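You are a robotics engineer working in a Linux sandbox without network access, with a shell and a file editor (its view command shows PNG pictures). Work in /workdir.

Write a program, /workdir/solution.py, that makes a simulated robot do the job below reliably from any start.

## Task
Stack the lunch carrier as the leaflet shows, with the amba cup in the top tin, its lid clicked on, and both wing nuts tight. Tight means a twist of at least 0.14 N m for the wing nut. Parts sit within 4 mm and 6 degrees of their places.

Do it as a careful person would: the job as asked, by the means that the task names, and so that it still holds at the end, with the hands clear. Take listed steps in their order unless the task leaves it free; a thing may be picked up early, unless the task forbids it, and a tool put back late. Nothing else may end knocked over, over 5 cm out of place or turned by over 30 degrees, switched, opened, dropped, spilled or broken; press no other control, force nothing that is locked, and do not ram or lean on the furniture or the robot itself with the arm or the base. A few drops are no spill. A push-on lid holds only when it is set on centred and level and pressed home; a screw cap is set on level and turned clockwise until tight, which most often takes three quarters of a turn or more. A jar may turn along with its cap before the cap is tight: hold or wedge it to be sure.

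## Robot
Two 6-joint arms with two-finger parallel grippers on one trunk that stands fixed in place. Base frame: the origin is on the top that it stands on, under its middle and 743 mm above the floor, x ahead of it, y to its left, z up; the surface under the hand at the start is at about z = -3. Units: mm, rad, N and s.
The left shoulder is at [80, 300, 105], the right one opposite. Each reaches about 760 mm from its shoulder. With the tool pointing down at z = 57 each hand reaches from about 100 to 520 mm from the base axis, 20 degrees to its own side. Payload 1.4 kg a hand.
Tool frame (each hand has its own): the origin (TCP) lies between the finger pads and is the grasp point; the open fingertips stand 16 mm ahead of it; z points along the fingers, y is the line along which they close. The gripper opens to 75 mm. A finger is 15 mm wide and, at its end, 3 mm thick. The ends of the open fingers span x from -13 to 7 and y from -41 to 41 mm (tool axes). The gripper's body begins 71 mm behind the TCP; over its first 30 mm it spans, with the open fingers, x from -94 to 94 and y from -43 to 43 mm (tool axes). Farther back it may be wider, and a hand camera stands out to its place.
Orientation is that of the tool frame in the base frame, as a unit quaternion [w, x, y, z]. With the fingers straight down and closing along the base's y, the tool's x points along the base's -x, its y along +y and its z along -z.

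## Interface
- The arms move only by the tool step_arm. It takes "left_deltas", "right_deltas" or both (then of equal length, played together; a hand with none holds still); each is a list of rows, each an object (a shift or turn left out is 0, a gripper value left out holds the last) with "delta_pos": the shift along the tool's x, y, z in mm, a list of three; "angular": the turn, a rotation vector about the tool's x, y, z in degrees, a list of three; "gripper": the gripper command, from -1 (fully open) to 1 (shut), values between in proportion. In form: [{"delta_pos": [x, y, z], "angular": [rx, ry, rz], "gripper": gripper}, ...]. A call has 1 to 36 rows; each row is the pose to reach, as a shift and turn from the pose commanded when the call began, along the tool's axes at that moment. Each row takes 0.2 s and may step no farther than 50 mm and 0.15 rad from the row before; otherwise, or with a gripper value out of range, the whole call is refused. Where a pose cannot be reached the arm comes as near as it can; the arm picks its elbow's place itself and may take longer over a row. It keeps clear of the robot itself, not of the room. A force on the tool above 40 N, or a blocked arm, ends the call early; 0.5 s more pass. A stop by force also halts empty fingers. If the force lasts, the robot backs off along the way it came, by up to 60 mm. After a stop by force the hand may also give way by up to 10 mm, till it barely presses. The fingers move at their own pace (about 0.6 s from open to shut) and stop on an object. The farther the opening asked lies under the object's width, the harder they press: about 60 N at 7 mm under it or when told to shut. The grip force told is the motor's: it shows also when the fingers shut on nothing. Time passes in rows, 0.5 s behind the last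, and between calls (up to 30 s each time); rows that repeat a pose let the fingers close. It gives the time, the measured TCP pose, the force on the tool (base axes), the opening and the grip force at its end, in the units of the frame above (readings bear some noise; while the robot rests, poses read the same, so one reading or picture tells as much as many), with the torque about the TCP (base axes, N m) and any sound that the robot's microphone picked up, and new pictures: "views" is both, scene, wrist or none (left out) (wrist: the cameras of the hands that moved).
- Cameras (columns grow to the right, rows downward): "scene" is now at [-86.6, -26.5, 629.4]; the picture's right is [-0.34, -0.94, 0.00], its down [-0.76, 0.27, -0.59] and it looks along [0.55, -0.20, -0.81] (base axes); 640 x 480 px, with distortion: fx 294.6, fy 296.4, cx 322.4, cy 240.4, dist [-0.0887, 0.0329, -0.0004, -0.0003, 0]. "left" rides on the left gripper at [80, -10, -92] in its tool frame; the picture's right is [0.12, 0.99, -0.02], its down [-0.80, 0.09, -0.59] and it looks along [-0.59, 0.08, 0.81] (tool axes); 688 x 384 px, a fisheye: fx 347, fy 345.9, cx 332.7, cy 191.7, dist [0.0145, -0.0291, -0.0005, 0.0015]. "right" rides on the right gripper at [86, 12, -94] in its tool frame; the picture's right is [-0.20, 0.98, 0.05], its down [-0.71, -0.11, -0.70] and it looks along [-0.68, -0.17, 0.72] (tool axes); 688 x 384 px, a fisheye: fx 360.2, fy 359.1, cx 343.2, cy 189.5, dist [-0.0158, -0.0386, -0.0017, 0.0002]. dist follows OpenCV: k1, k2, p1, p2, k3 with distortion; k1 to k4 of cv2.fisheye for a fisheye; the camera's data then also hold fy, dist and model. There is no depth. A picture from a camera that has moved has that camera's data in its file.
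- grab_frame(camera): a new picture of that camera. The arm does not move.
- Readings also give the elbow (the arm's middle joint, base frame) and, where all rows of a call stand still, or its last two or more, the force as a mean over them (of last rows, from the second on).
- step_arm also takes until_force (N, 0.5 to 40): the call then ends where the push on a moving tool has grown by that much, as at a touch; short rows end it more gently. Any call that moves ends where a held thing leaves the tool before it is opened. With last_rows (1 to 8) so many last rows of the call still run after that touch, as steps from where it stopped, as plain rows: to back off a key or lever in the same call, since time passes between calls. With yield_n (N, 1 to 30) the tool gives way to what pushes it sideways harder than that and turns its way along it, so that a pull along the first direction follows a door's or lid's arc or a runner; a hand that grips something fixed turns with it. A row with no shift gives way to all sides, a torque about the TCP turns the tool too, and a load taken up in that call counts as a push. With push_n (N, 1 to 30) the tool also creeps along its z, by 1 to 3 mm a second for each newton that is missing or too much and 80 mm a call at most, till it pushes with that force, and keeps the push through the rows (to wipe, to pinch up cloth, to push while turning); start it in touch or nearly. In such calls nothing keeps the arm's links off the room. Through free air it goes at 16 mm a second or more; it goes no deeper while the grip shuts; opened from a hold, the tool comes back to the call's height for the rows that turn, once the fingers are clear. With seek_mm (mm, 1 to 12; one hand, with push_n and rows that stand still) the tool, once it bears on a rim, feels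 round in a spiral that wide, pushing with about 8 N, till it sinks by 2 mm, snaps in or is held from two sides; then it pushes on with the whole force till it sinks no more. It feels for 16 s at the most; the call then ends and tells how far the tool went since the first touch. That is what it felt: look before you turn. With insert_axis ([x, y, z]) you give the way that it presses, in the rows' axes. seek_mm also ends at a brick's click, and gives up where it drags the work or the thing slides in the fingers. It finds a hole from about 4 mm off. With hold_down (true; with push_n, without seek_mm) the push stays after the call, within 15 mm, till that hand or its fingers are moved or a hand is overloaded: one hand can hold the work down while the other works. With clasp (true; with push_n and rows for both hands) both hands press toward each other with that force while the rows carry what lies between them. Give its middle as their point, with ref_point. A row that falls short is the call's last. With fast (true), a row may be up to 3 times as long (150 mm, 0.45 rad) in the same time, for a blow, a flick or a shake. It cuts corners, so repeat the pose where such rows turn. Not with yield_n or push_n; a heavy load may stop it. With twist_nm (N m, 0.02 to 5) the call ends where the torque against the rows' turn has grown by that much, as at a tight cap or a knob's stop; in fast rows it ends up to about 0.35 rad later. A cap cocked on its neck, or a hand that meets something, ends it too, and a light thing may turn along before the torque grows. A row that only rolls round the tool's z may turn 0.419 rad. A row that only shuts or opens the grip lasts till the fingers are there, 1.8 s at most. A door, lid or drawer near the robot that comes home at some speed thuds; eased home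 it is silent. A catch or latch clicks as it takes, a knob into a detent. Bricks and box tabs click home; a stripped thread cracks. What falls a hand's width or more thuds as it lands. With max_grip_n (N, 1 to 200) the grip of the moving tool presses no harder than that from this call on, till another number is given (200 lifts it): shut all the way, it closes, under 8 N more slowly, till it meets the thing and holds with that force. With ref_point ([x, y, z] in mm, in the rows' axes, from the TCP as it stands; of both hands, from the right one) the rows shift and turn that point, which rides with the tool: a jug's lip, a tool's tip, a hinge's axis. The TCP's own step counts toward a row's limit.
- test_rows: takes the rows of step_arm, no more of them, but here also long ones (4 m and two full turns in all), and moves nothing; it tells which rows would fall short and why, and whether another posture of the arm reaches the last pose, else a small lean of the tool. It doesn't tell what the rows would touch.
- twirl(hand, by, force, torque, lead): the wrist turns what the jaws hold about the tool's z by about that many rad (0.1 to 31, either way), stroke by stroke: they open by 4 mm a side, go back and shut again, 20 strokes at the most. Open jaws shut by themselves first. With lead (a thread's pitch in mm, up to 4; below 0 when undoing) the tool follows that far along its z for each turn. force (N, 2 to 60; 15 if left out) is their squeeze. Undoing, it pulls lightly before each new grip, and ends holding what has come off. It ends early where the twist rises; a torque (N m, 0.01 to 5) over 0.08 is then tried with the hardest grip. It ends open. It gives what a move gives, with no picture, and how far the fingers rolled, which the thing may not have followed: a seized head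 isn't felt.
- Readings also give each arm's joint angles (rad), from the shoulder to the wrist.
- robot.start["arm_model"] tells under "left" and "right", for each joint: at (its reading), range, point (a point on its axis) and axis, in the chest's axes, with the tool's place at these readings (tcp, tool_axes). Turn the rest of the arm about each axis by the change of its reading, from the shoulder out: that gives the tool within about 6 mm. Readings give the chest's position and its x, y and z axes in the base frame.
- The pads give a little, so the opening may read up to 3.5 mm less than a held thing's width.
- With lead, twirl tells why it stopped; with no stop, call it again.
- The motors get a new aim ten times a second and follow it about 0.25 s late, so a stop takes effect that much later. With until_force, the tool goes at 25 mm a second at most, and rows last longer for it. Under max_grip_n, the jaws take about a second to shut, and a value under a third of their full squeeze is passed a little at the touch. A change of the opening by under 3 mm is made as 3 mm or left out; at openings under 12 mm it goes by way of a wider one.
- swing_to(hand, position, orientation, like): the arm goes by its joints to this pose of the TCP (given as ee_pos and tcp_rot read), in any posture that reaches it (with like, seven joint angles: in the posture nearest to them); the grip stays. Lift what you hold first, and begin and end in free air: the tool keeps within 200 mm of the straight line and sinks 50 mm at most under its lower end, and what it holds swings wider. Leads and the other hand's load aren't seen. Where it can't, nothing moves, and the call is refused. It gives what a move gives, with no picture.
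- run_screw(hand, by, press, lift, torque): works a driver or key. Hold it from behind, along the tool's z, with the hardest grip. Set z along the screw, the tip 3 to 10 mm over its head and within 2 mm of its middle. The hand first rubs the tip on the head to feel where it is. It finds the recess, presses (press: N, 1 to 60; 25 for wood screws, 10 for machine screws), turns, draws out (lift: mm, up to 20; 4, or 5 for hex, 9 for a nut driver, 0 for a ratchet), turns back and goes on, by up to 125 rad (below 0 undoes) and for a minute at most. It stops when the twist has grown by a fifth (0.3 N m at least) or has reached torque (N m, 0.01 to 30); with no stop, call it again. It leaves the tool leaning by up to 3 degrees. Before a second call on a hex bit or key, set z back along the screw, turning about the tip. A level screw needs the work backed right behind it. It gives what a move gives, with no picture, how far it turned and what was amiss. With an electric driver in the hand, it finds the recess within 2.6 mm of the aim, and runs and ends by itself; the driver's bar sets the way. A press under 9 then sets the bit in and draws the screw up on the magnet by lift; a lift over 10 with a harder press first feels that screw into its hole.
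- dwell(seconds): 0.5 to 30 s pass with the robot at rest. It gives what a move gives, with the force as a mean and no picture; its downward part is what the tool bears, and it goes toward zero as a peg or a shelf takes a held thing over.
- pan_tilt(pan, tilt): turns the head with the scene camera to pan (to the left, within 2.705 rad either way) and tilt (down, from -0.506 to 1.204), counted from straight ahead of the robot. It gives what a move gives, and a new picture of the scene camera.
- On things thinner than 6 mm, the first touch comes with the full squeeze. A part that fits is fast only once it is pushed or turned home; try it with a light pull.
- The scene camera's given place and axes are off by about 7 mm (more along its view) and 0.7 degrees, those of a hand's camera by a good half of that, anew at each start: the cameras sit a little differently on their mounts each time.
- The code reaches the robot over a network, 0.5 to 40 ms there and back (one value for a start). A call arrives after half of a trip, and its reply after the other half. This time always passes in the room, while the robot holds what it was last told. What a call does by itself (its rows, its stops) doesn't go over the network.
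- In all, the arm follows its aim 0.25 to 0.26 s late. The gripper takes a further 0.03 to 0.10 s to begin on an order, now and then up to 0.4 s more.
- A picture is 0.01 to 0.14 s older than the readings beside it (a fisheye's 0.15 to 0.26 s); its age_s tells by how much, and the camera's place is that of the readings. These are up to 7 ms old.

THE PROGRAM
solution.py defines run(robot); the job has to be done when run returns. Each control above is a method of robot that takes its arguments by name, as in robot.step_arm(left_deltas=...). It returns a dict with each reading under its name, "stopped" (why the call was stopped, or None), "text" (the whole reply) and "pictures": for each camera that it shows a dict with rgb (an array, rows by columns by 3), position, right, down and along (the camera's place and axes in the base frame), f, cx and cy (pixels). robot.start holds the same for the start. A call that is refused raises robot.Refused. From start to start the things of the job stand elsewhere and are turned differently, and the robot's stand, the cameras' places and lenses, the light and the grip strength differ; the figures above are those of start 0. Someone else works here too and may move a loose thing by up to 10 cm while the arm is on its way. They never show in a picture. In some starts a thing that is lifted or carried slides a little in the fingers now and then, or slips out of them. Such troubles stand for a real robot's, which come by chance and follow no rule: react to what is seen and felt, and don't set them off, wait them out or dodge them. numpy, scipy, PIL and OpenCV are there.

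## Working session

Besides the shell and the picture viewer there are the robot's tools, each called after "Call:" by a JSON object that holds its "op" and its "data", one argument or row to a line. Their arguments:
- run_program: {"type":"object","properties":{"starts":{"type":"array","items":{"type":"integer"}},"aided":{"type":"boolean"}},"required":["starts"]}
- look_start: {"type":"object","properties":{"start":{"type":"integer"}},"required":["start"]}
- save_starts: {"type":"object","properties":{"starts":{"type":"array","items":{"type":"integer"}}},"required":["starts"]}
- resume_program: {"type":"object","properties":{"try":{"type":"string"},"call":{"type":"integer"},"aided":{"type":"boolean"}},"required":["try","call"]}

Start 0 reads:
t: 0.0
left_ee_pos: [397.6, 293.1, 113.8]
left_tcp_rot: [-0.003, -0.002, 1.0, -0.007]
left_contact_force: [0.3, -0.2, 0.2]
left_moment: [-0.01, 0.04, 0.02]
left_finger_gap: 74.9
left_grasp_force: 0.1
left_joint angles: [0.01, 0.435, 0.0, 1.339, 1.374, 1.557, 0.014]
left_elbow: [190.9, 299.0, 344.9]
right_ee_pos: [397.3, -293.7, 124.7]
right_tcp_rot: [-0.006, 0.003, 1.0, 0.007]
right_contact_force: [-0.9, 0.3, 0.4]
right_moment: [0.01, 0.01, 0.02]
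right_finger_gap: 74.9
right_grasp_force: 0.1
right_joint angles: [0.01, 0.442, 0.0, 1.286, 1.424, 1.557, 0.016]
right_elbow: [193.0, -299.2, 344.0]
chest position: [0.0, -0.1, 105.1]
chest axes: [[1.0, 0.0, 0.0], [0.0, 1.0, 0.0], [0.0, 0.0, 1.0]]
head pan, tilt: [-0.346, 0.941]
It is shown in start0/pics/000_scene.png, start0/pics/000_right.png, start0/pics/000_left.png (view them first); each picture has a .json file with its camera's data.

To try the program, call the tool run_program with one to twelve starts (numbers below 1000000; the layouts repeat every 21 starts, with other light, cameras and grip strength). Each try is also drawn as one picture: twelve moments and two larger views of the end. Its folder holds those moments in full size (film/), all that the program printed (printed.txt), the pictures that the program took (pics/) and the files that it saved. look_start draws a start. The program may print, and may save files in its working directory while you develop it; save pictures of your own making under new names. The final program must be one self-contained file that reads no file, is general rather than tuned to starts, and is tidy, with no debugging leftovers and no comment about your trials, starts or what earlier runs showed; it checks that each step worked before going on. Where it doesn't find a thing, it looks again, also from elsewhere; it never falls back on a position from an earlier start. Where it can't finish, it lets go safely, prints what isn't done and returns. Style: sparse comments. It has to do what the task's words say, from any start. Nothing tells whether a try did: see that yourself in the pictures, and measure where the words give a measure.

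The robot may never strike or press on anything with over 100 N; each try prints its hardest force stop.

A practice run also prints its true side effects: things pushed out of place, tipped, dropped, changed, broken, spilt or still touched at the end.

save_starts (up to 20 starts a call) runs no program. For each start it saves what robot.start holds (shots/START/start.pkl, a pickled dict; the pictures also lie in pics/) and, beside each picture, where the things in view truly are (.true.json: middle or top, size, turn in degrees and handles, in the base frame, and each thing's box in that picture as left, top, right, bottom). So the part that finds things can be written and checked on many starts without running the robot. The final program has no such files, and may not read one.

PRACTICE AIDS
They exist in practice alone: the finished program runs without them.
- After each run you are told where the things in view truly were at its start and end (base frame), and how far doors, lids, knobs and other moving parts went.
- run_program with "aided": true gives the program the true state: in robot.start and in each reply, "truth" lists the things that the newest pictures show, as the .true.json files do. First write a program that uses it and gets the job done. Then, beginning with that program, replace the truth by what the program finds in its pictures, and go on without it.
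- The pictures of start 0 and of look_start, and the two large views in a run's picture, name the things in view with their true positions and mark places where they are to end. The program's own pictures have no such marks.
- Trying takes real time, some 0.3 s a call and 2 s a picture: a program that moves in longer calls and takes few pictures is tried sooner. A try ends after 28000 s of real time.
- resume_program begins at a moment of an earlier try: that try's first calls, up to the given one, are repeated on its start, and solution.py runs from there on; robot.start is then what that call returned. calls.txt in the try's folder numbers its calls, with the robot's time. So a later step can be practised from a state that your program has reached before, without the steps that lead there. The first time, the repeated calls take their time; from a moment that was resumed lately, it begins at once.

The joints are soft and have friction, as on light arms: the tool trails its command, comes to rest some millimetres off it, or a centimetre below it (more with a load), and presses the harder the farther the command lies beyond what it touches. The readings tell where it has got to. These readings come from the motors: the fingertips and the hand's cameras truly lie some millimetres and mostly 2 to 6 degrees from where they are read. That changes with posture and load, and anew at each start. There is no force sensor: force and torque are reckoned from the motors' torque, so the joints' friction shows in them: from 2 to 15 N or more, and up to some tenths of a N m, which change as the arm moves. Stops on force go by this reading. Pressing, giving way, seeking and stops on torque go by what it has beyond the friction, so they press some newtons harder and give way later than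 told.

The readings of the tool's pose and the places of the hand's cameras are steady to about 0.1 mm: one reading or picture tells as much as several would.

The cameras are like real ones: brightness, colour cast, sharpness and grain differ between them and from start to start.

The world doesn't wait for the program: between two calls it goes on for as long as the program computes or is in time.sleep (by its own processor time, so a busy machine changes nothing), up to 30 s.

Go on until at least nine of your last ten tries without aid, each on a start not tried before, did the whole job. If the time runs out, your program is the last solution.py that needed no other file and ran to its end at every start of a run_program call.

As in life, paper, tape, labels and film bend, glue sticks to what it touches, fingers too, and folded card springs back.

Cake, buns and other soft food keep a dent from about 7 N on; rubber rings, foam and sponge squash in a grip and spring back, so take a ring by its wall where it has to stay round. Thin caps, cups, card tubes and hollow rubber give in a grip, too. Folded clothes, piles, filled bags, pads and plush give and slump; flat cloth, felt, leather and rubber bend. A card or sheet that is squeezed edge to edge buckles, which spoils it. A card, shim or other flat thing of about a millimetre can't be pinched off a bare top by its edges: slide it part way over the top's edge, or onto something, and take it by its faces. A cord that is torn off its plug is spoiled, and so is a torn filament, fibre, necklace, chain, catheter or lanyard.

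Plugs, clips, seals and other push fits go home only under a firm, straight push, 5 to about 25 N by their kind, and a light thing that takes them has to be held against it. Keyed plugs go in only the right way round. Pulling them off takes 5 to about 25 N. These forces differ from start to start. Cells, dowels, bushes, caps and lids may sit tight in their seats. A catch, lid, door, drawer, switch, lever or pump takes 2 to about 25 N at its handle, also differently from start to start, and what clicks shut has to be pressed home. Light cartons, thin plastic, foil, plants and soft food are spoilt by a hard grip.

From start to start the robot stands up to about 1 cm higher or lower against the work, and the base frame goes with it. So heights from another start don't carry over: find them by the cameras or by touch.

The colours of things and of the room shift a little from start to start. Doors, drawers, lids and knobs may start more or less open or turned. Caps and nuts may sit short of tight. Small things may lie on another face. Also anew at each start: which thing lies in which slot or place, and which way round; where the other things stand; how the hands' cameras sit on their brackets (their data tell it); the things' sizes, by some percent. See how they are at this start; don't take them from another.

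```bash
cd /workdir; ls -laR . | head -50; cat start0/pics/*.json; nproc; free -g; python3 -c "import cv2, scipy, numpy; print(cv2.__version__, scipy.__version__, numpy.__version__)"
```

```text
.:
total 16
drwxr-xr-x  4 agent agent 4096 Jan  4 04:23 .
drwxr-xr-x 22 root  root  4096 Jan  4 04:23 ..
drwxr-xr-x  2 agent agent 4096 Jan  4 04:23 pics
drwxr-xr-x  3 agent agent 4096 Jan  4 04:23 start0

./pics:
total 8
drwxr-xr-x 2 agent agent 4096 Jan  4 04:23 .
drwxr-xr-x 4 agent agent 4096 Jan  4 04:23 ..

./start0:
total 12
drwxr-xr-x 3 agent agent 4096 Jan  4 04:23 .
drwxr-xr-x 4 agent agent 4096 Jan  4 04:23 ..
drwxr-xr-x 2 agent agent 4096 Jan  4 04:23 pics

./start0/pics:
total 1100
drwxr-xr-x 2 agent agent   4096 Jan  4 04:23 .
drwxr-xr-x 3 agent agent   4096 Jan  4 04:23 ..
-rw-r--r-- 1 agent agent    271 Jan  1  1970 000_left.json
-rw-r--r-- 1 agent agent 353272 Jan  1  1970 000_left.png
-rw-r--r-- 1 agent agent    274 Jan  1  1970 000_right.json
-rw-r--r-- 1 agent agent 319413 Jan  1  1970 000_right.png
-rw-r--r-- 1 agent agent    273 Jan  1  1970 000_scene.json
-rw-r--r-- 1 agent agent 428480 Jan  1  1970 000_scene.png
{"position": [318.6, 283.8, 206.7], "right": [-0.1257, 0.9921, 0.0017], "down": [0.802, 0.1005, 0.5887], "along": [0.5839, 0.0753, -0.8083], "f": 347.0, "cx": 332.7, "cy": 191.7, "fy": 345.9, "dist": [0.0145, -0.0291, -0.0005, 0.0015], "model": "fisheye", "age_s": 0.177}{"position": [311.5, -281.8, 219.1], "right": [0.1995, 0.9792, -0.0356], "down": [0.7165, -0.121, 0.687], "along": [0.6684, -0.1626, -0.7258], "f": 360.2, "cx": 343.2, "cy": 189.5, "fy": 359.1, "dist": [-0.0158, -0.0386, -0.0017, 0.0002], "model": "fisheye", "age_s": 0.201}{"position": [-86.6, -26.5, 629.4], "right": [-0.339, -0.9408, 0.0], "down": [-0.76, 0.2739, -0.5894], "along":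 [0.5545, -0.1998, -0.8079], "f": 294.6, "cx": 322.4, "cy": 240.4, "fy": 296.4, "dist": [-0.0887, 0.0329, -0.0004, -0.0003, 0], "model": "radial", "age_s": 0.122}2
               total        used        free      shared  buff/cache   available
Mem:               3           0           3           0           0           3
Swap:              0           0           0
4.12.0 1.16.1 2.3.5
```

View /workdir/start0/pics/000_scene.png

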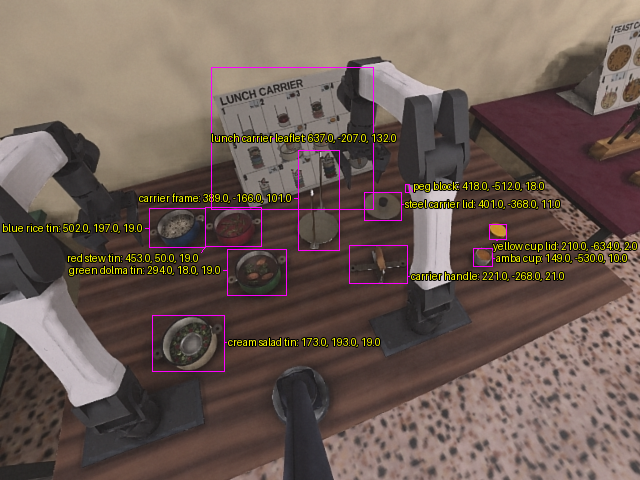

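View /workdir/start0/pics/000_right.png

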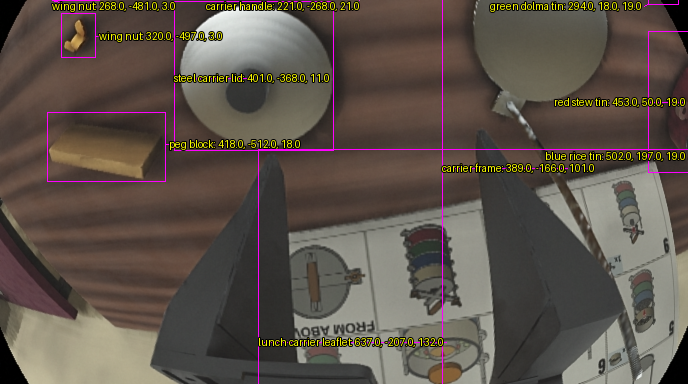

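View /workdir/start0/pics/000_left.png

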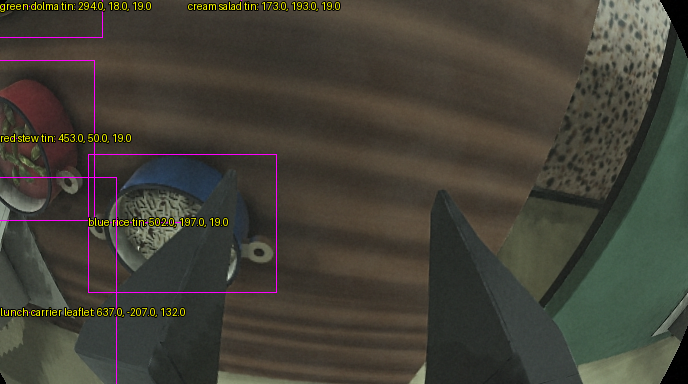

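Call:
{"op": "save_starts", "data": {
  "starts": [0,1,2,3,4,5,6,7,8,9,10,11,12,13,14,15,16,17,18,19]
}}

```text
shots/0: start.pkl, pics/000_scene.true.json, pics/000_right.true.json, pics/000_left.true.json
shots/1: start.pkl, pics/000_scene.true.json, pics/000_right.true.json, pics/000_left.true.json
shots/2: start.pkl, pics/000_scene.true.json, pics/000_right.true.json, pics/000_left.true.json
shots/3: start.pkl, pics/000_scene.true.json, pics/000_right.true.json, pics/000_left.true.json
shots/4: start.pkl, pics/000_scene.true.json, pics/000_right.true.json, pics/000_left.true.json
shots/5: start.pkl, pics/000_scene.true.json, pics/000_right.true.json, pics/000_left.true.json
shots/6: start.pkl, pics/000_scene.true.json, pics/000_right.true.json, pics/000_left.true.json
shots/7: start.pkl, pics/000_scene.true.json, pics/000_right.true.json, pics/000_left.true.json
shots/8: start.pkl, pics/000_scene.true.json, pics/000_right.true.json, pics/000_left.true.json
shots/9: start.pkl, pics/000_scene.true.json, pics/000_right.true.json, pics/000_left.true.json
shots/10: start.pkl, pics/000_scene.true.json, pics/000_right.true.json, pics/000_left.true.json
shots/11: start.pkl, pics/000_scene.true.json, pics/000_right.true.json, pics/000_left.true.json
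shots/12: start.pkl, pics/000_scene.true.json, pics/000_right.true.json, pics/000_left.true.json
shots/13: start.pkl, pics/000_scene.true.json, pics/000_right.true.json, pics/000_left.true.json
shots/14: start.pkl, pics/000_scene.true.json, pics/000_right.true.json, pics/000_left.true.json
shots/15: start.pkl, pics/000_scene.true.json, pics/000_right.true.json, pics/000_left.true.json
shots/16: start.pkl, pics/000_scene.true.json, pics/000_right.true.json, pics/000_left.true.json
shots/17: start.pkl, pics/000_scene.true.json, pics/000_right.true.json, pics/000_left.true.json
shots/18: start.pkl, pics/000_scene.true.json, pics/000_right.true.json, pics/000_left.true.json
shots/19: start.pkl, pics/000_scene.true.json, pics/000_right.true.json, pics/000_left.true.json
```

```bash
cd /workdir; ls shots/0 shots/0/pics; cat shots/0/pics/000_scene.true.json; echo; cat shots/0/pics/000_right.true.json; python3 -c "
import pickle
d=pickle.load(open('shots/0/start.pkl','rb'))
for k,v in d.items():
    if k=='pictures':
        for c,p in v.items(): print(c,{a:(b if a!='rgb' else b.shape) for a,b in p.items()})
    else: print(k,':',v)
"; pip list 2>/dev/null
```

```text
shots/0:
pics
start.pkl

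shots/0/pics:
000_left.json
000_left.png
000_left.true.json
000_right.json
000_right.png
000_right.true.json
000_scene.json
000_scene.png
000_scene.true.json
{"time_s": 0.0, "things": [{"name": "carrier frame", "centre": [389.0, -166.0, 101.0], "size": [147.0, 113.0, 207.0], "yaw": -27.0, "tilt": 0, "foot_top_z": [-3.0, 205.0], "box": [298, 150, 339, 250]}, {"name": "red stew tin", "centre": [453.0, 50.0, 19.0], "size": [148.0, 105.0, 43.0], "yaw": -103.0, "tilt": 0, "foot_top_z": [-3.0, 40.0], "box": [205, 207, 261, 246]}, {"name": "green dolma tin", "centre": [294.0, 18.0, 19.0], "size": [148.0, 105.0, 43.0], "yaw": -83.0, "tilt": 0, "foot_top_z": [-3.0, 40.0], "box": [227, 249, 286, 295]}, {"name": "blue rice tin", "centre": [502.0, 197.0, 19.0], "size": [148.0, 105.0, 43.0], "yaw": 94.0, "tilt": 0, "foot_top_z": [-3.0, 40.0], "box": [149, 208, 205, 247]}, {"name": "cream salad tin", "centre": [173.0, 193.0, 19.0], "size": [148.0, 105.0, 43.0], "yaw": -84.0, "tilt": 0, "foot_top_z": [-3.0, 40.0], "box": [152, 315, 224, 371]}, {"name": "amba cup", "centre": [149.0, -530.0, 10.0], "size": [39.0, 39.0, 25.0], "yaw": -32.0, "tilt": 0, "foot_top_z": [-3.0, 22.0], "box": [473, 248, 492, 266]}, {"name": "steel carrier lid", "centre": [401.0, -368.0, 11.0], "size": [105.0, 105.0, 28.0], "yaw": 169.0, "tilt": 0, "foot_top_z": [-3.0, 25.0], "box": [364, 192, 401, 220]}, {"name": "carrier handle", "centre": [221.0, -268.0, 21.0], "size": [148.0, 90.0, 48.0], "yaw": -104.0, "tilt": 0, "foot_top_z": [-3.0, 45.0], "box": [349, 245, 407, 283]}, {"name": "yellow cup lid", "centre": [210.0, -634.0, 2.0], "size": [46.0, 46.0, 9.0], "yaw": -6.0, "tilt": 0, "foot_top_z": [-3.0, 6.0], "box": [489, 224, 506, 239]}, {"name": "wing nut", "centre": [268.0, -481.0, 3.0], "size": [30.0, 12.0, 17.0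], "yaw": 62.0, "tilt": 90, "foot_top_z": [-3.0, 9.0]}, {"name": "wing nut", "centre": [320.0, -497.0, 3.0], "size": [30.0, 12.0, 17.0], "yaw": -64.0, "tilt": 90, "foot_top_z": [-3.0, 9.0]}, {"name": "peg block", "centre": [418.0, -512.0, 18.0], "size": [103.0, 41.0, 21.0], "yaw": -112.0, "tilt": 90, "foot_top_z": [-3.0, 38.0], "box": [405, 184, 409, 192]}, {"name": "lunch carrier leaflet", "centre": [637.0, -207.0, 132.0], "size": [426.0, 195.0, 269.0], "yaw": -85.0, "tilt": 0, "foot_top_z": [-3.0, 266.0], "box": [211, 67, 373, 209]}]}
{"time_s": 0.0, "things": [{"name": "carrier frame", "centre": [389.0, -166.0, 101.0], "size": [147.0, 113.0, 207.0], "yaw": -27.0, "tilt": 0, "foot_top_z": [-3.0, 205.0], "box": [442, -106, 692, 443]}, {"name": "red stew tin", "centre": [453.0, 50.0, 19.0], "size": [148.0, 105.0, 43.0], "yaw": -103.0, "tilt": 0, "foot_top_z": [-3.0, 40.0], "box": [648, 31, 716, 172]}, {"name": "green dolma tin", "centre": [294.0, 18.0, 19.0], "size": [148.0, 105.0, 43.0], "yaw": -83.0, "tilt": 0, "foot_top_z": [-3.0, 40.0], "box": [648, -47, 678, 4]}, {"name": "blue rice tin", "centre": [502.0, 197.0, 19.0], "size": [148.0, 105.0, 43.0], "yaw": 94.0, "tilt": 0, "foot_top_z": [-3.0, 40.0], "box": [708, 149, 716, 176]}, {"name": "cream salad tin", "centre": [173.0, 193.0, 19.0], "size": [148.0, 105.0, 43.0], "yaw": -84.0, "tilt": 0, "foot_top_z": [-3.0, 40.0]}, {"name": "amba cup", "centre": [149.0, -530.0, 10.0], "size": [39.0, 39.0, 25.0], "yaw": -32.0, "tilt": 0, "foot_top_z": [-3.0, 22.0]}, {"name": "steel carrier lid", "centre": [401.0, -368.0, 11.0], "size": [105.0, 105.0, 28.0], "yaw": 169.0, "tilt": 0, "foot_top_z": [-3.0, 25.0], "box": [174, 1, 333, 150]}, {"name": "carrier handle", "centre": [221.0, -268.0, 21.0], "size": [148.0, 90.0, 48.0], "yaw":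 -104.0, "tilt": 0, "foot_top_z": [-3.0, 45.0], "box": [206, -170, 512, -113]}, {"name": "yellow cup lid", "centre": [210.0, -634.0, 2.0], "size": [46.0, 46.0, 9.0], "yaw": -6.0, "tilt": 0, "foot_top_z": [-3.0, 6.0]}, {"name": "wing nut", "centre": [268.0, -481.0, 3.0], "size": [30.0, 12.0, 17.0], "yaw": 62.0, "tilt": 90, "foot_top_z": [-3.0, 9.0], "box": [52, -50, 99, 0]}, {"name": "wing nut", "centre": [320.0, -497.0, 3.0], "size": [30.0, 12.0, 17.0], "yaw": -64.0, "tilt": 90, "foot_top_z": [-3.0, 9.0], "box": [61, 13, 95, 57]}, {"name": "peg block", "centre": [418.0, -512.0, 18.0], "size": [103.0, 41.0, 21.0], "yaw": -112.0, "tilt": 90, "foot_top_z": [-3.0, 38.0], "box": [47, 112, 165, 181]}, {"name": "lunch carrier leaflet", "centre": [637.0, -207.0, 132.0], "size": [426.0, 195.0, 269.0], "yaw": -85.0, "tilt": 0, "foot_top_z": [-3.0, 266.0], "box": [258, 149, 716, 533]}]}stopped : None
text : t: 0.0
left_ee_pos: [397.6, 293.1, 113.8]
left_tcp_rot: [-0.003, -0.002, 1.0, -0.007]
left_contact_force: [0.3, -0.2, 0.2]
left_moment: [-0.01, 0.04, 0.02]
left_finger_gap: 74.9
left_grasp_force: 0.1
left_joint angles: [0.01, 0.435, 0.0, 1.339, 1.374, 1.557, 0.014]
left_elbow: [190.9, 299.0, 344.9]
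right_ee_pos: [397.3, -293.7, 124.7]
right_tcp_rot: [-0.006, 0.003, 1.0, 0.007]
right_contact_force: [-0.9, 0.3, 0.4]
right_moment: [0.01, 0.01, 0.02]
right_finger_gap: 74.9
right_grasp_force: 0.1
right_joint angles: [0.01, 0.442, 0.0, 1.286, 1.424, 1.557, 0.016]
right_elbow: [193.0, -299.2, 344.0]
chest position: [0.0, -0.1, 105.1]
chest axes: [[1.0, 0.0, 0.0], [0.0, 1.0, 0.0], [0.0, 0.0, 1.0]]
head pan, tilt: [-0.346, 0.941]
t : 0.0
left_ee_pos : [397.6, 293.1, 113.8]
left_tcp_rot : [-0.003, -0.002, 1.0, -0.007]
left_contact_force : [0.3, -0.2, 0.2]
left_moment : [-0.01, 0.04, 0.02]
left_finger_gap : 74.9
left_grasp_force : 0.1
left_joint angles : [0.01, 0.435, 0.0, 1.339, 1.374, 1.557, 0.014]
left_elbow : [190.9, 299.0, 344.9]
right_ee_pos : [397.3, -293.7, 124.7]
right_tcp_rot : [-0.006, 0.003, 1.0, 0.007]
right_contact_force : [-0.9, 0.3, 0.4]
right_moment : [0.01, 0.01, 0.02]
right_finger_gap : 74.9
right_grasp_force : 0.1
right_joint angles : [0.01, 0.442, 0.0, 1.286, 1.424, 1.557, 0.016]
right_elbow : [193.0, -299.2, 344.0]
chest position : [0.0, -0.1, 105.1]
chest axes : [[1.0, 0.0, 0.0], [0.0, 1.0, 0.0], [0.0, 0.0, 1.0]]
head pan, tilt : [-0.346, 0.941]
scene {'position': array([-86.6, -26.5, 629.4]), 'right': array([-0.339 , -0.9408,  0.    ]), 'down': array([-0.76  ,  0.2739, -0.5894]), 'along': array([ 0.5545, -0.1998, -0.8079]), 'f': 294.6, 'cx': 322.4, 'cy': 240.4, 'fy': 296.4, 'dist': array([-0.0887,  0.0329, -0.0004, -0.0003,  0.    ]), 'model': 'radial', 'age_s': 0.122, 'rgb': (480, 640, 3)}
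right {'position': array([ 311.5, -281.8,  219.1]), 'right': array([ 0.1995,  0.9792, -0.0356]), 'down': array([ 0.7165, -0.121 ,  0.687 ]), 'along': array([ 0.6684, -0.1626, -0.7258]), 'f': 360.2, 'cx': 343.2, 'cy': 189.5, 'fy': 359.1, 'dist': array([-0.0158, -0.0386, -0.0017,  0.0002]), 'model': 'fisheye', 'age_s': 0.201, 'rgb': (384, 688, 3)}
left {'position': array([318.6, 283.8, 206.7]), 'right': array([-0.1257,  0.9921,  0.0017]), 'down': array([0.802 , 0.1005, 0.5887]), 'along': array([ 0.5839,  0.0753, -0.8083]), 'f': 347.0, 'cx': 332.7, 'cy': 191.7, 'fy': 345.9, 'dist': array([ 0.0145, -0.0291, -0.0005,  0.0015]), 'model': 'fisheye', 'age_s': 0.177, 'rgb': (384, 688, 3)}
arm_model : {'left': {'at': [0.01117, 0.43441, 0.0, 1.33954, 1.3734, 1.55648, 0.01414], 'range': [[-2.58309, 3.01942], [-1.53589, 2.05949], [0.0, 0.0], [0.03491, 3.05433], [-1.53589, 1.53589], [0.03491, 3.10669], [-2.05949, 2.05949]], 'point': [[60.0, 300.0, -40.9], [80.0, 299.7, 0.0], [80.0, 299.7, 0.0], [191.1, 298.5, 239.5], [443.2, 295.7, 248.9], [482.2, 295.2, 174.6], [442.5, 295.2, 139.6]], 'axis': [[0.0, 0.0, -1.0], [0.0113, 0.9999, 0.0], [0.0, 0.0, 0.0], [0.0113, 0.9999, 0.0], [0.0113, 0.9999, 0.0], [0.9999, -0.0113, -0.0058], [0.0059, 0.0142, 0.9999]], 'slides': [False, False, False, False, False, False, False], 'tcp': [397.7, 293.2, 8.8], 'tool_axes': [[-1.0, -0.0029, 0.006], [-0.0029, 0.9999, -0.0142], [-0.0059, -0.0142, -0.9999]]}, 'right': {'at': [0.00995, 0.44227, 0.0, 1.28666, 1.42489, 1.55666, 0.01536], 'range': [[-2.58309, 3.01942], [-1.53589, 2.05949], [0.0, 0.0], [0.03491, 3.05433], [-1.53589, 1.53589], [0.03491, 3.10669], [-2.05949, 2.05949]], 'point': [[60.0, -300.0, -40.9], [80.0, -299.8, 0.0], [80.0, -299.8, 0.0], [193.0, -298.6, 238.6], [444.3, -296.1, 259.3], [482.9, -295.8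, 184.9], [443.0, -295.7, 150.0]], 'axis': [[0.0, 0.0, 1.0], [-0.01, 1.0, 0.0], [0.0, 0.0, 0.0], [-0.01, 1.0, 0.0], [-0.01, 1.0, 0.0], [-0.9999, -0.01, 0.0122], [-0.0123, 0.0139, -0.9998]], 'slides': [False, False, False, False, False, False, False], 'tcp': [397.4, -293.6, 19.6], 'tool_axes': [[-0.9999, 0.0053, 0.0124], [0.0054, 0.9999, 0.0139], [-0.0123, 0.0139, -0.9998]]}}
```

Call:
{"op": "save_starts", "data": {
  "starts": [20]
}}

```text
shots/20: start.pkl, pics/000_scene.true.json, pics/000_right.true.json, pics/000_left.true.json
```

```bash
cd /workdir; python3 -c "
import json,glob,pickle
for s in range(21):
    T={}
    for c in ['scene','left','right']:
        for t in json.load(open(f'shots/{s}/pics/000_{c}.true.json'))['things']:
            T[(t['name'],tuple(t['centre']))]=t
    d=pickle.load(open(f'shots/{s}/start.pkl','rb'))
    print('---',s,d['head pan, tilt'],d['left_ee_pos'],d['right_ee_pos'], d['pictures']['scene']['position'])
    for k in sorted(T):
        t=T[k]; print('  ',t['name'].ljust(22),[int(x) for x in t['centre']],[int(x) for x in t['size']],int(t['yaw']),t['tilt'],t['foot_top_z'][0], *[k for k in t if k not in ('name','centre','size','yaw','tilt','foot_top_z','box')])
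" > layouts.txt; head -90 layouts.txt
python3 -c "
from PIL import Image
im=Image.new('RGB',(1920,1440))
for i in range(9):
    im.paste(Image.open(f'shots/{i}/pics/000_scene.png'),(i%3*640,i//3*480))
im.save('m1.png')
"
```

```text
--- 0 [-0.346, 0.941] [397.6, 293.1, 113.8] [397.3, -293.7, 124.7] [-86.6 -26.5 629.4]
   amba cup               [149, -530, 10] [39, 39, 25] -32 0 -3.0
   blue rice tin          [502, 197, 19] [148, 105, 43] 94 0 -3.0
   carrier frame          [389, -166, 101] [147, 113, 207] -27 0 -3.0
   carrier handle         [221, -268, 21] [148, 90, 48] -104 0 -3.0
   cream salad tin        [173, 193, 19] [148, 105, 43] -84 0 -3.0
   green dolma tin        [294, 18, 19] [148, 105, 43] -83 0 -3.0
   lunch carrier leaflet  [637, -207, 132] [426, 195, 269] -85 0 -3.0
   peg block              [418, -512, 18] [103, 41, 21] -112 90 -3.0
   red stew tin           [453, 50, 19] [148, 105, 43] -103 0 -3.0
   steel carrier lid      [401, -368, 11] [105, 105, 28] 169 0 -3.0
   wing nut               [268, -481, 3] [30, 12, 17] 62 90 -3.0
   wing nut               [320, -497, 3] [30, 12, 17] -64 90 -3.0
   yellow cup lid         [210, -634, 2] [46, 46, 9] -6 0 -3.0
--- 1 [-0.438, 1.059] [394.0, 293.8, 119.9] [397.7, -294.9, 124.3] [-96.7 -29.6 620.7]
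   amba cup               [277, -595, 7] [40, 40, 26] -152 0 -6.0
   blue rice tin          [49, -480, 16] [149, 106, 44] -28 0 -6.0
   carrier frame          [230, -228, 99] [148, 114, 210] -165 0 -6.0
   carrier handle         [155, -21, 19] [149, 91, 48] 158 0 -6.0
   cream salad tin        [400, -140, 16] [149, 106, 44] -89 0 -6.0
   green dolma tin        [440, 159, 16] [149, 106, 44] 100 0 -6.0
   lunch carrier leaflet  [610, -185, 123] [406, 186, 257] -98 0 -6.0
   peg block              [443, -631, 5] [105, 42, 21] -105 0 -6.0
   red stew tin           [410, -407, 16] [149, 106, 44] -77 0 -6.0
   steel carrier lid      [166, 159, 9] [106, 106, 29] -73 0 -6.0
   wing nut               [262, -498, 1] [30, 12, 18] -154 90 -6.0
   wing nut               [312, -692, 1] [30, 12, 18] -94 90 -6.0
   yellow cup lid         [444, -263, -1] [47, 47, 9] 157 0 -6.0
--- 2 [0.176, 0.984] [397.8, 296.4, 113.1] [387.4, -219.9, 127.3] [-86.   13.2 626.1]
   amba cup               [263, 115, 4] [39, 39, 25] -59 0 -8.0
   blue rice tin          [353, -160, 13] [145, 104, 43] -134 0 -8.0
   carrier frame          [363, 53, 94] [144, 111, 204] 138 0 -8.0
   carrier handle         [411, 455, 16] [145, 89, 47] -135 0 -8.0
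   cream salad tin        [543, 234, 13] [145, 104, 43] -139 0 -8.0
   green dolma tin        [371, 286, 13] [145, 104, 43] 178 0 -8.0
   lunch carrier leaflet  [579, -110, 127] [429, 197, 271] -121 0 -8.0
   peg block              [281, -349, 2] [102, 41, 20] -127 0 -8.0
   red stew tin           [666, 464, 13] [145, 104, 43] -147 0 -8.0
   steel carrier lid      [233, -93, 6] [104, 104, 28] -77 0 -8.0
   wing nut               [48, -71, -2] [30, 12, 17] 77 90 -8.0
   wing nut               [196, -190, -2] [30, 12, 17] -59 90 -8.0
   yellow cup lid         [192, 51, -4] [45, 45, 9] 117 0 -8.0
--- 3 [-0.253, 0.927] [397.1, 294.5, 124.8] [162.0, -543.1, 130.3] [-83.5 -19.7 630.6]
   amba cup               [347, -517, 4] [41, 41, 26] 157 0 -9.0
   blue rice tin          [472, 162, 13] [152, 109, 45] 23 0 -9.0
   carrier frame          [440, -236, 98] [151, 116, 214] -106 0 -9.0
   carrier handle         [244, -325, 16] [152, 93, 49] 107 0 -9.0
   cream salad tin        [138, 70, 13] [152, 109, 45] -75 0 -9.0
   green dolma tin        [384, -39, 13] [152, 109, 45] -110 0 -9.0
   peg block              [504, -576, 12] [107, 43, 21] -53 90 -9.0
   red stew tin           [460, -409, 13] [152, 109, 45] 99 0 -9.0
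   steel carrier lid      [250, -122, 6] [109, 109, 29] -96 0 -9.0
   wing nut               [622, -646, -3] [31, 13, 18] 176 90 -9.0
   wing nut               [625, -437, -3] [31, 13, 18] 27 90 -9.0
   yellow cup lid         [655, -697, -4] [48, 48, 9] 33 0 -9.0
--- 4 [0.269, 1.112] [206.5, 624.1, 112.3] [397.2, -294.5, 125.4] [-96.4  17.5 617.1]
   amba cup               [87, -165, 5] [40, 40, 26] -62 0 -8.0
   blue rice tin          [170, -13, 14] [151, 108, 44] -148 0 -8.0
   carrier frame          [243, 218, 98] [150, 115, 212] -26 0 -8.0
   carrier handle         [337, 514, 16] [151, 92, 49] 99 0 -8.0
   cream salad tin        [413, -9, 14] [151, 108, 44] -107 0 -8.0
   green dolma tin        [520, 343, 14] [151, 108, 44] 128 0 -8.0
   peg block              [449, -218, 13] [106, 42, 21] -151 90 -8.0
   red stew tin           [672, 532, 14] [151, 108, 44] -119 0 -8.0
   steel carrier lid      [401, 709, 6] [108, 108, 29] 1 0 -8.0
   wing nut               [255, -240, -2] [31, 12, 18] 175 90 -8.0
   wing nut               [334, -278, -2] [31, 12, 18] 161 90 -8.0
   yellow cup lid         [284, -120, -4] [47, 47, 9] -102 0 -8.0
--- 5 [0.119, 0.934] [396.8, 294.5, 117.2] [397.1, -293.7, 124.8] [-82.1   9.3 629.9]
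   amba cup               [546, -292, 7] [41, 41, 26] 160 0 -6.0
   blue rice tin          [212, 165, 16] [152, 108, 45] 27 0 -6.0
   carrier frame          [409, 74, 101] [151, 116, 214] 157 0 -6.0
   carrier handle         [546, 439, 19] [152, 93, 49] -155 0 -6.0
   cream salad tin        [384, 457, 16] [152, 108, 45] -68 0 -6.0
   green dolma tin        [404, -112, 16] [152, 108, 45] 85 0 -6.0
   lunch carrier leaflet  [626, 66, 126] [418, 192, 264] -87 0 -6.0
   peg block              [478, -265, 15] [106, 43, 21] -113 90 -6.0
   red stew tin           [209, 331, 16] [152, 108, 45] -90 0 -6.0
   steel carrier lid      [450, 240, 8] [108, 108, 29] -126 0 -6.0
   wing nut               [281, -230, 0] [31, 13, 18] 149 90 -6.0
   wing nut               [546, -192, 0] [31, 13, 18] 106 90 -6.0
   yellow cup lid         [377, -378, -2] [47, 47, 9] -106 0 -6.0
--- 6 [0.456, 1.052] [397.3, 293.8, 123.2] [396.9, -294.3, 118.7] [-96.8  31.  621.1]
   amba cup               [101, -155, 3] [39, 39, 25] 60 0 -9.0
   blue rice tin          [421, 759, 12] [148, 105, 43] -166 0 -9.0
   carrier frame          [284, 301, 94] [147, 113, 207] 162 0 -9.0
   carrier handle         [145, 65, 14] [148, 90, 48] 166 0 -9.0
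   cream salad tin        [408, 503, 12] [148, 105, 43] -103 0 -9.0
   green dolma tin        [183, 516, 12] [148, 105, 43] -126 0 -9.0
   lunch carrier leaflet  [630, 357, 120] [409, 188, 258] -88 0 -9.0
```

View /workdir/m1.png

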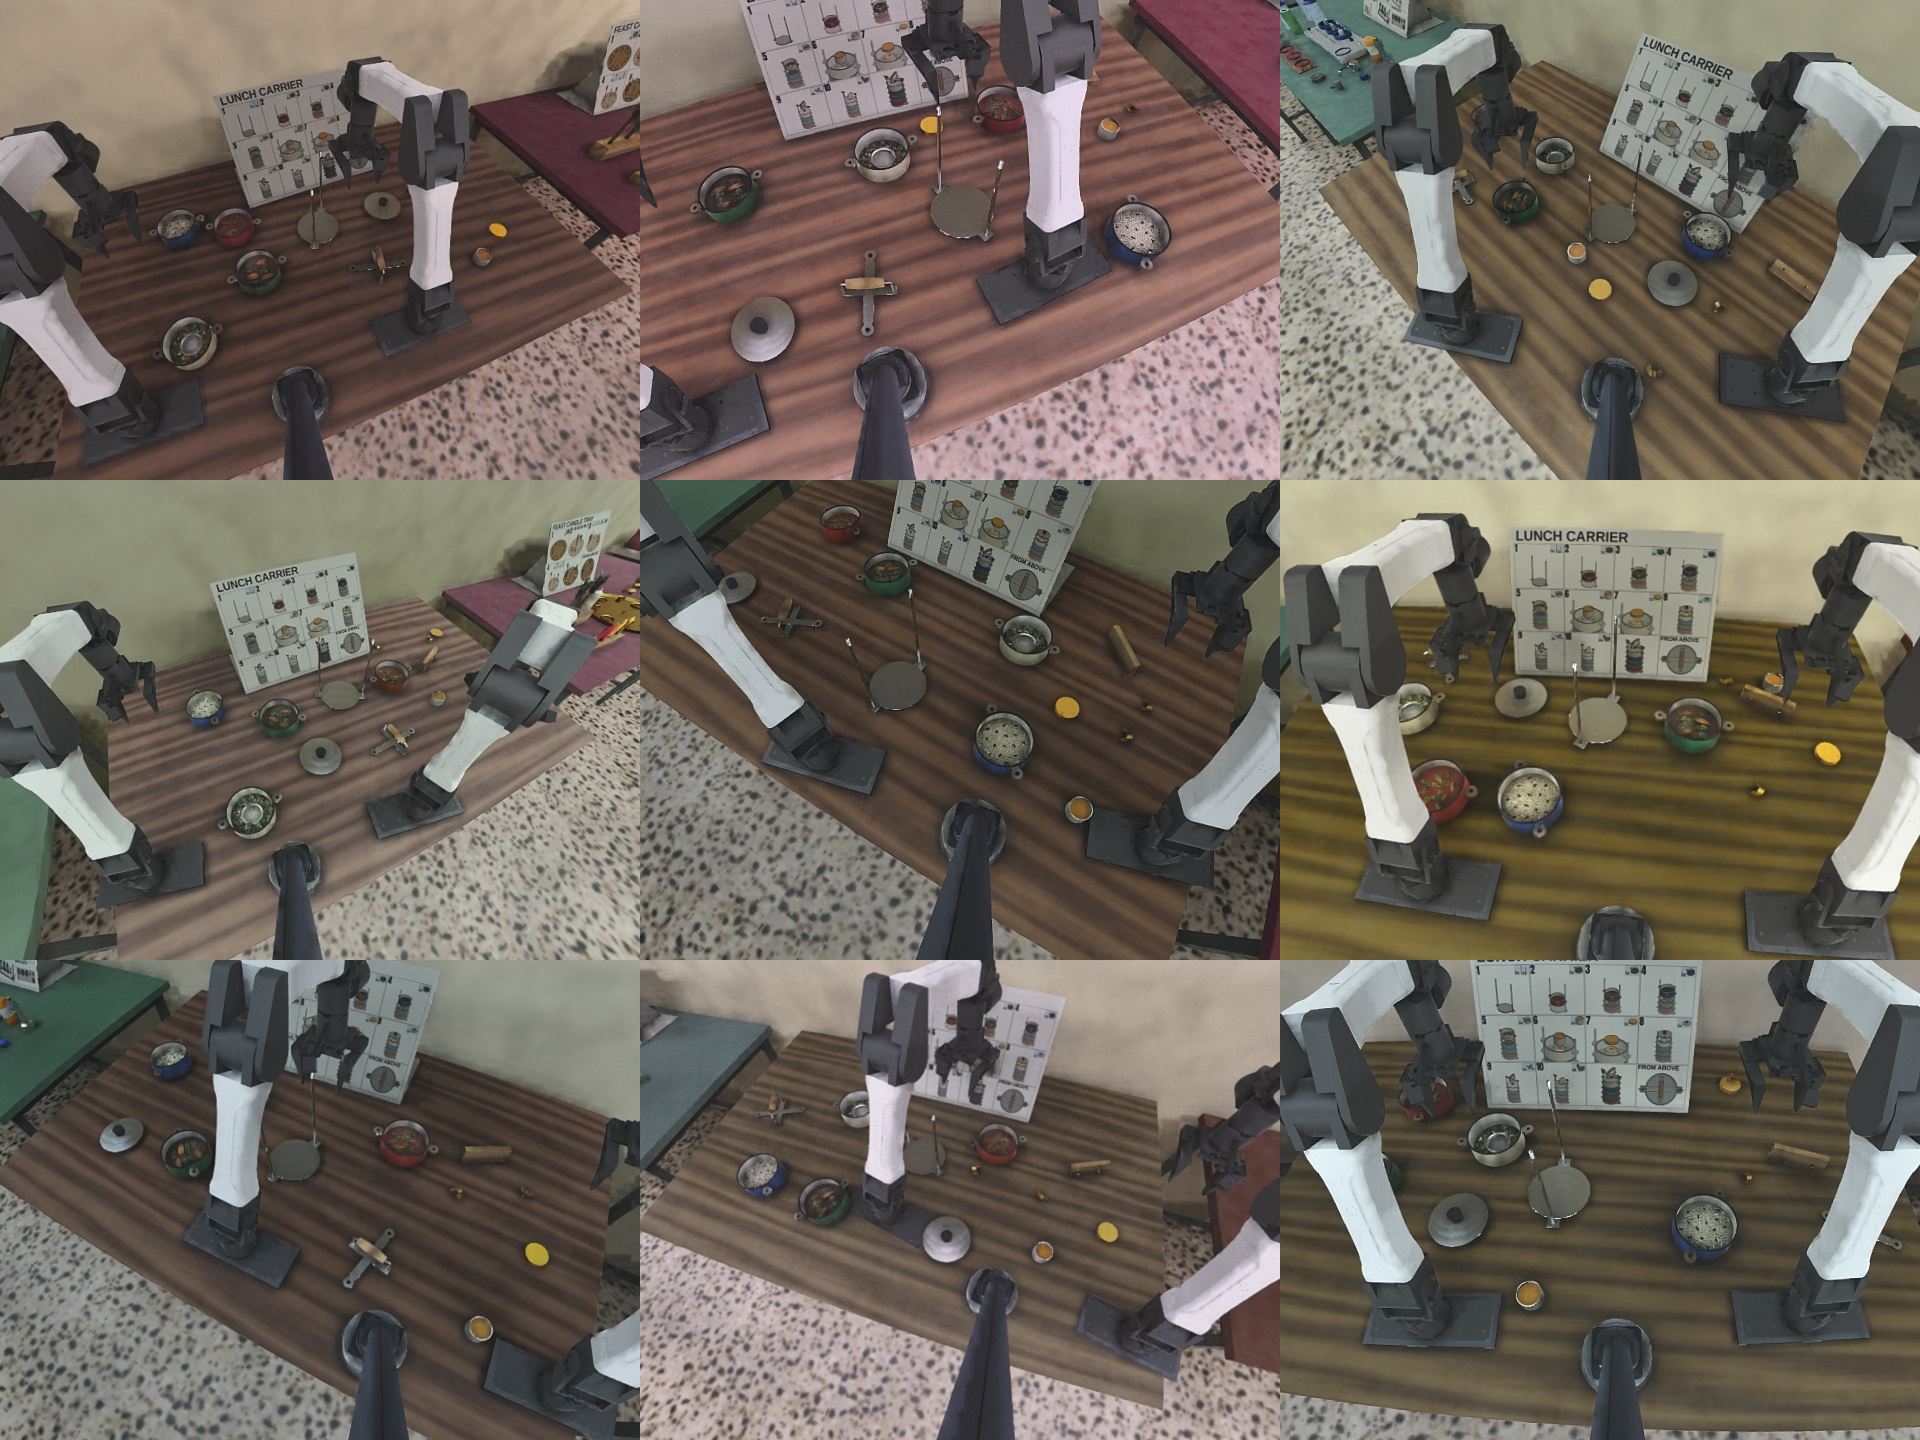

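```bash
cd /workdir; cat > plot_layouts.py <<'E'
import json,pickle,numpy as np,cv2
W=[]
for s in range(21):
    T={}
    for c in ['scene','left','right']:
        for t in json.load(open(f'shots/{s}/pics/000_{c}.true.json'))['things']:
            T[(t['name'],tuple(t['centre']))]=t
    im=np.full((250,400,3),255,np.uint8)
    P=lambda x,y:(int(200-y/4.5),int(215-x/4.5))
    for y in(300,-300):
        cv2.circle(im,P(60,y),10,(0,0,0),-1); cv2.circle(im,P(60,y),int(600/4.5),(200,200,200),1)
    cv2.circle(im,P(-60,0),8,(0,0,0),-1)
    col={'red':(0,0,255),'gre':(0,160,0),'blu':(255,0,0),'cre':(100,200,200),'amb':(0,128,255),'yel':(0,220,255),'ste':(128,128,128),'win':(200,0,200),'peg':(40,80,140)}
    for t in T.values():
        x,y,_=t['centre'];a=np.radians(t['yaw']);u=np.array([np.cos(a),np.sin(a)]);v=np.array([-u[1],u[0]])
        c=col.get(t['name'][:3],(0,0,0));sx,sy,_=t['size']
        if 'tin' in t['name'] or 'frame' in t['name']:
            cv2.circle(im,P(x,y),int(sy/9),c,-1 if 'tin' in t['name'] else 1);cv2.line(im,P(*([x,y]+u*sx/2)),P(*([x,y]-u*sx/2)),c,2)
        elif 'lid' in t['name'] or 'cup' in t['name'] or 'nut' in t['name']: cv2.circle(im,P(x,y),int(sx/9),c,-1)
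        else: cv2.polylines(im,[np.array([P(*([x,y]+u*i*sx/2+v*j*sy/2)) for i,j in[(1,1),(1,-1),(-1,-1),(-1,1)]])],True,c,1)
    cv2.putText(im,str(s),(3,20),0,.7,(0,0,0),2); cv2.rectangle(im,(0,0),(399,249),(0,0,0),1)
    W.append(im)
W+= [W[0]*0]*3
cv2.imwrite('m1.png',np.vstack([np.hstack(W[i*4:i*4+4]) for i in range(6)]))
E
python3 plot_layouts.py; grep -E "nut|peg" layouts.txt | awk '{print $1,$(NF-1)}' | sort | uniq -c;  grep -E "tin|lid|cup|handle|frame" layouts.txt | awk '{print $1,$2,$(NF-1)}' | sort | uniq -c; grep frame layouts.txt; grep "yellow" layouts.txt; grep -e --- layouts.txt
```

```text
     11 peg 0
     10 peg 90
     42 wing 90
     21 amba cup 0
     21 blue rice 0
     21 carrier frame 0
     21 carrier handle 0
     21 cream salad 0
     21 green dolma 0
     21 red stew 0
     21 steel carrier 0
     21 yellow cup 0
   carrier frame          [389, -166, 101] [147, 113, 207] -27 0 -3.0
   carrier frame          [230, -228, 99] [148, 114, 210] -165 0 -6.0
   carrier frame          [363, 53, 94] [144, 111, 204] 138 0 -8.0
   carrier frame          [440, -236, 98] [151, 116, 214] -106 0 -9.0
   carrier frame          [243, 218, 98] [150, 115, 212] -26 0 -8.0
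   carrier frame          [409, 74, 101] [151, 116, 214] 157 0 -6.0
   carrier frame          [284, 301, 94] [147, 113, 207] 162 0 -9.0
   carrier frame          [240, 311, 105] [153, 118, 217] 68 0 -3.0
   carrier frame          [299, 106, 104] [154, 119, 218] 175 0 -6.0
   carrier frame          [353, -223, 101] [150, 115, 212] 172 0 -5.0
   carrier frame          [248, 143, 104] [149, 115, 211] 61 0 -1.0
   carrier frame          [349, -30, 98] [151, 116, 213] 86 0 -9.0
   carrier frame          [346, 189, 94] [145, 112, 205] 6 0 -8.0
   carrier frame          [320, 50, 101] [152, 117, 215] 157 0 -6.0
   carrier frame          [257, 142, 103] [148, 114, 209] 9 0 -1.0
   carrier frame          [449, -158, 101] [154, 119, 218] 10 0 -8.0
   carrier frame          [279, 265, 101] [148, 114, 209] -167 0 -4.0
   carrier frame          [412, -134, 103] [149, 114, 210] -5 0 -2.0
   carrier frame          [379, -228, 112] [159, 123, 225] -107 0 0.0
   carrier frame          [485, 141, 107] [152, 117, 215] 145 0 0.0
   carrier frame          [297, 29, 103] [147, 113, 207] -166 0 -1.0
   yellow cup lid         [210, -634, 2] [46, 46, 9] -6 0 -3.0
   yellow cup lid         [444, -263, -1] [47, 47, 9] 157 0 -6.0
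   yellow cup lid         [192, 51, -4] [45, 45, 9] 117 0 -8.0
   yellow cup lid         [655, -697, -4] [48, 48, 9] 33 0 -9.0
   yellow cup lid         [284, -120, -4] [47, 47, 9] -102 0 -8.0
   yellow cup lid         [377, -378, -2] [47, 47, 9] -106 0 -6.0
   yellow cup lid         [289, -226, -5] [46, 46, 9] -63 0 -9.0
   yellow cup lid         [260, -189, 2] [48, 48, 9] 158 0 -3.0
   yellow cup lid         [584, -271, -1] [49, 49, 9] -20 0 -6.0
   yellow cup lid         [181, -592, 0] [47, 47, 9] -2 0 -5.0
   yellow cup lid         [378, -329, 3] [47, 47, 9] -159 0 -1.0
   yellow cup lid         [451, -547, -4] [47, 47, 9] -27 0 -9.0
   yellow cup lid         [568, -276, -4] [46, 46, 9] 16 0 -8.0
   yellow cup lid         [149, -127, -2] [48, 48, 9] 71 0 -6.0
   yellow cup lid         [269, -151, 3] [46, 46, 9] -19 0 -1.0
   yellow cup lid         [379, -561, -3] [48, 48, 9] -28 0 -8.0
   yellow cup lid         [273, -62, 1] [46, 46, 9] -159 0 -4.0
   yellow cup lid         [674, -505, 2] [47, 47, 9] -111 0 -2.0
   yellow cup lid         [298, -619, 4] [50, 50, 10] 39 0 0.0
   yellow cup lid         [155, 93, 4] [48, 48, 9] 42 0 0.0
   yellow cup lid         [550, -351, 3] [46, 46, 9] -74 0 -1.0
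--- 0 [-0.346, 0.941] [397.6, 293.1, 113.8] [397.3, -293.7, 124.7] [-86.6 -26.5 629.4]
--- 1 [-0.438, 1.059] [394.0, 293.8, 119.9] [397.7, -294.9, 124.3] [-96.7 -29.6 620.7]
--- 2 [0.176, 0.984] [397.8, 296.4, 113.1] [387.4, -219.9, 127.3] [-86.   13.2 626.1]
--- 3 [-0.253, 0.927] [397.1, 294.5, 124.8] [162.0, -543.1, 130.3] [-83.5 -19.7 630.6]
--- 4 [0.269, 1.112] [206.5, 624.1, 112.3] [397.2, -294.5, 125.4] [-96.4  17.5 617.1]
--- 5 [0.119, 0.934] [396.8, 294.5, 117.2] [397.1, -293.7, 124.8] [-82.1   9.3 629.9]
--- 6 [0.456, 1.052] [397.3, 293.8, 123.2] [396.9, -294.3, 118.7] [-96.8  31.  621.1]
--- 7 [0.494, 1.126] [397.0, 294.0, 126.9] [397.6, -293.1, 113.7] [-103.    30.7  616.1]
--- 8 [-0.012, 1.021] [397.6, 293.2, 126.5] [396.7, -293.7, 125.0] [-87.5  -0.9 623.3]
--- 9 [-0.304, 0.97] [397.6, 293.8, 133.9] [161.4, -543.1, 132.8] [-87.4 -22.8 627.1]
--- 10 [0.342, 1.007] [396.8, 294.0, 117.1] [397.9, -294.4, 124.7] [-90.7  24.8 624.4]
--- 11 [0.056, 1.025] [397.0, 293.4, 125.1] [397.2, -294.3, 125.7] [-87.8   4.1 623.1]
--- 12 [0.166, 0.967] [183.9, 528.7, 116.5] [397.5, -294.2, 125.3] [-84.8  12.6 627.3]
--- 13 [-0.058, 1.014] [396.8, 294.1, 113.4] [397.9, -293.7, 124.2] [-87.1  -4.2 623.8]
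--- 14 [0.18, 0.96] [398.0, 293.8, 111.9] [398.2, -294.2, 124.0] [-84.5  13.8 627.9]
--- 15 [-0.279, 0.845] [397.5, 294.0, 117.1] [201.3, -520.2, 124.8] [-79.3 -23.1 637.2]
--- 16 [0.501, 1.018] [397.5, 294.2, 129.9] [398.3, -295.0, 124.2] [-96.1  35.  623.7]
--- 17 [-0.119, 0.942] [396.7, 293.8, 116.8] [398.0, -294.5, 124.3] [-82.7  -9.2 629.2]
--- 18 [-0.377, 0.965] [397.3, 294.9, 116.0] [85.5, -639.1, 122.7] [-88.9 -28.2 627.6]
--- 19 [0.208, 0.958] [212.8, 512.7, 115.9] [396.7, -294.6, 124.8] [-84.8  15.8 628.1]
--- 20 [0.094, 0.942] [396.9, 293.3, 117.4] [398.2, -294.3, 124.8] [-82.4   7.4 629.3]
```

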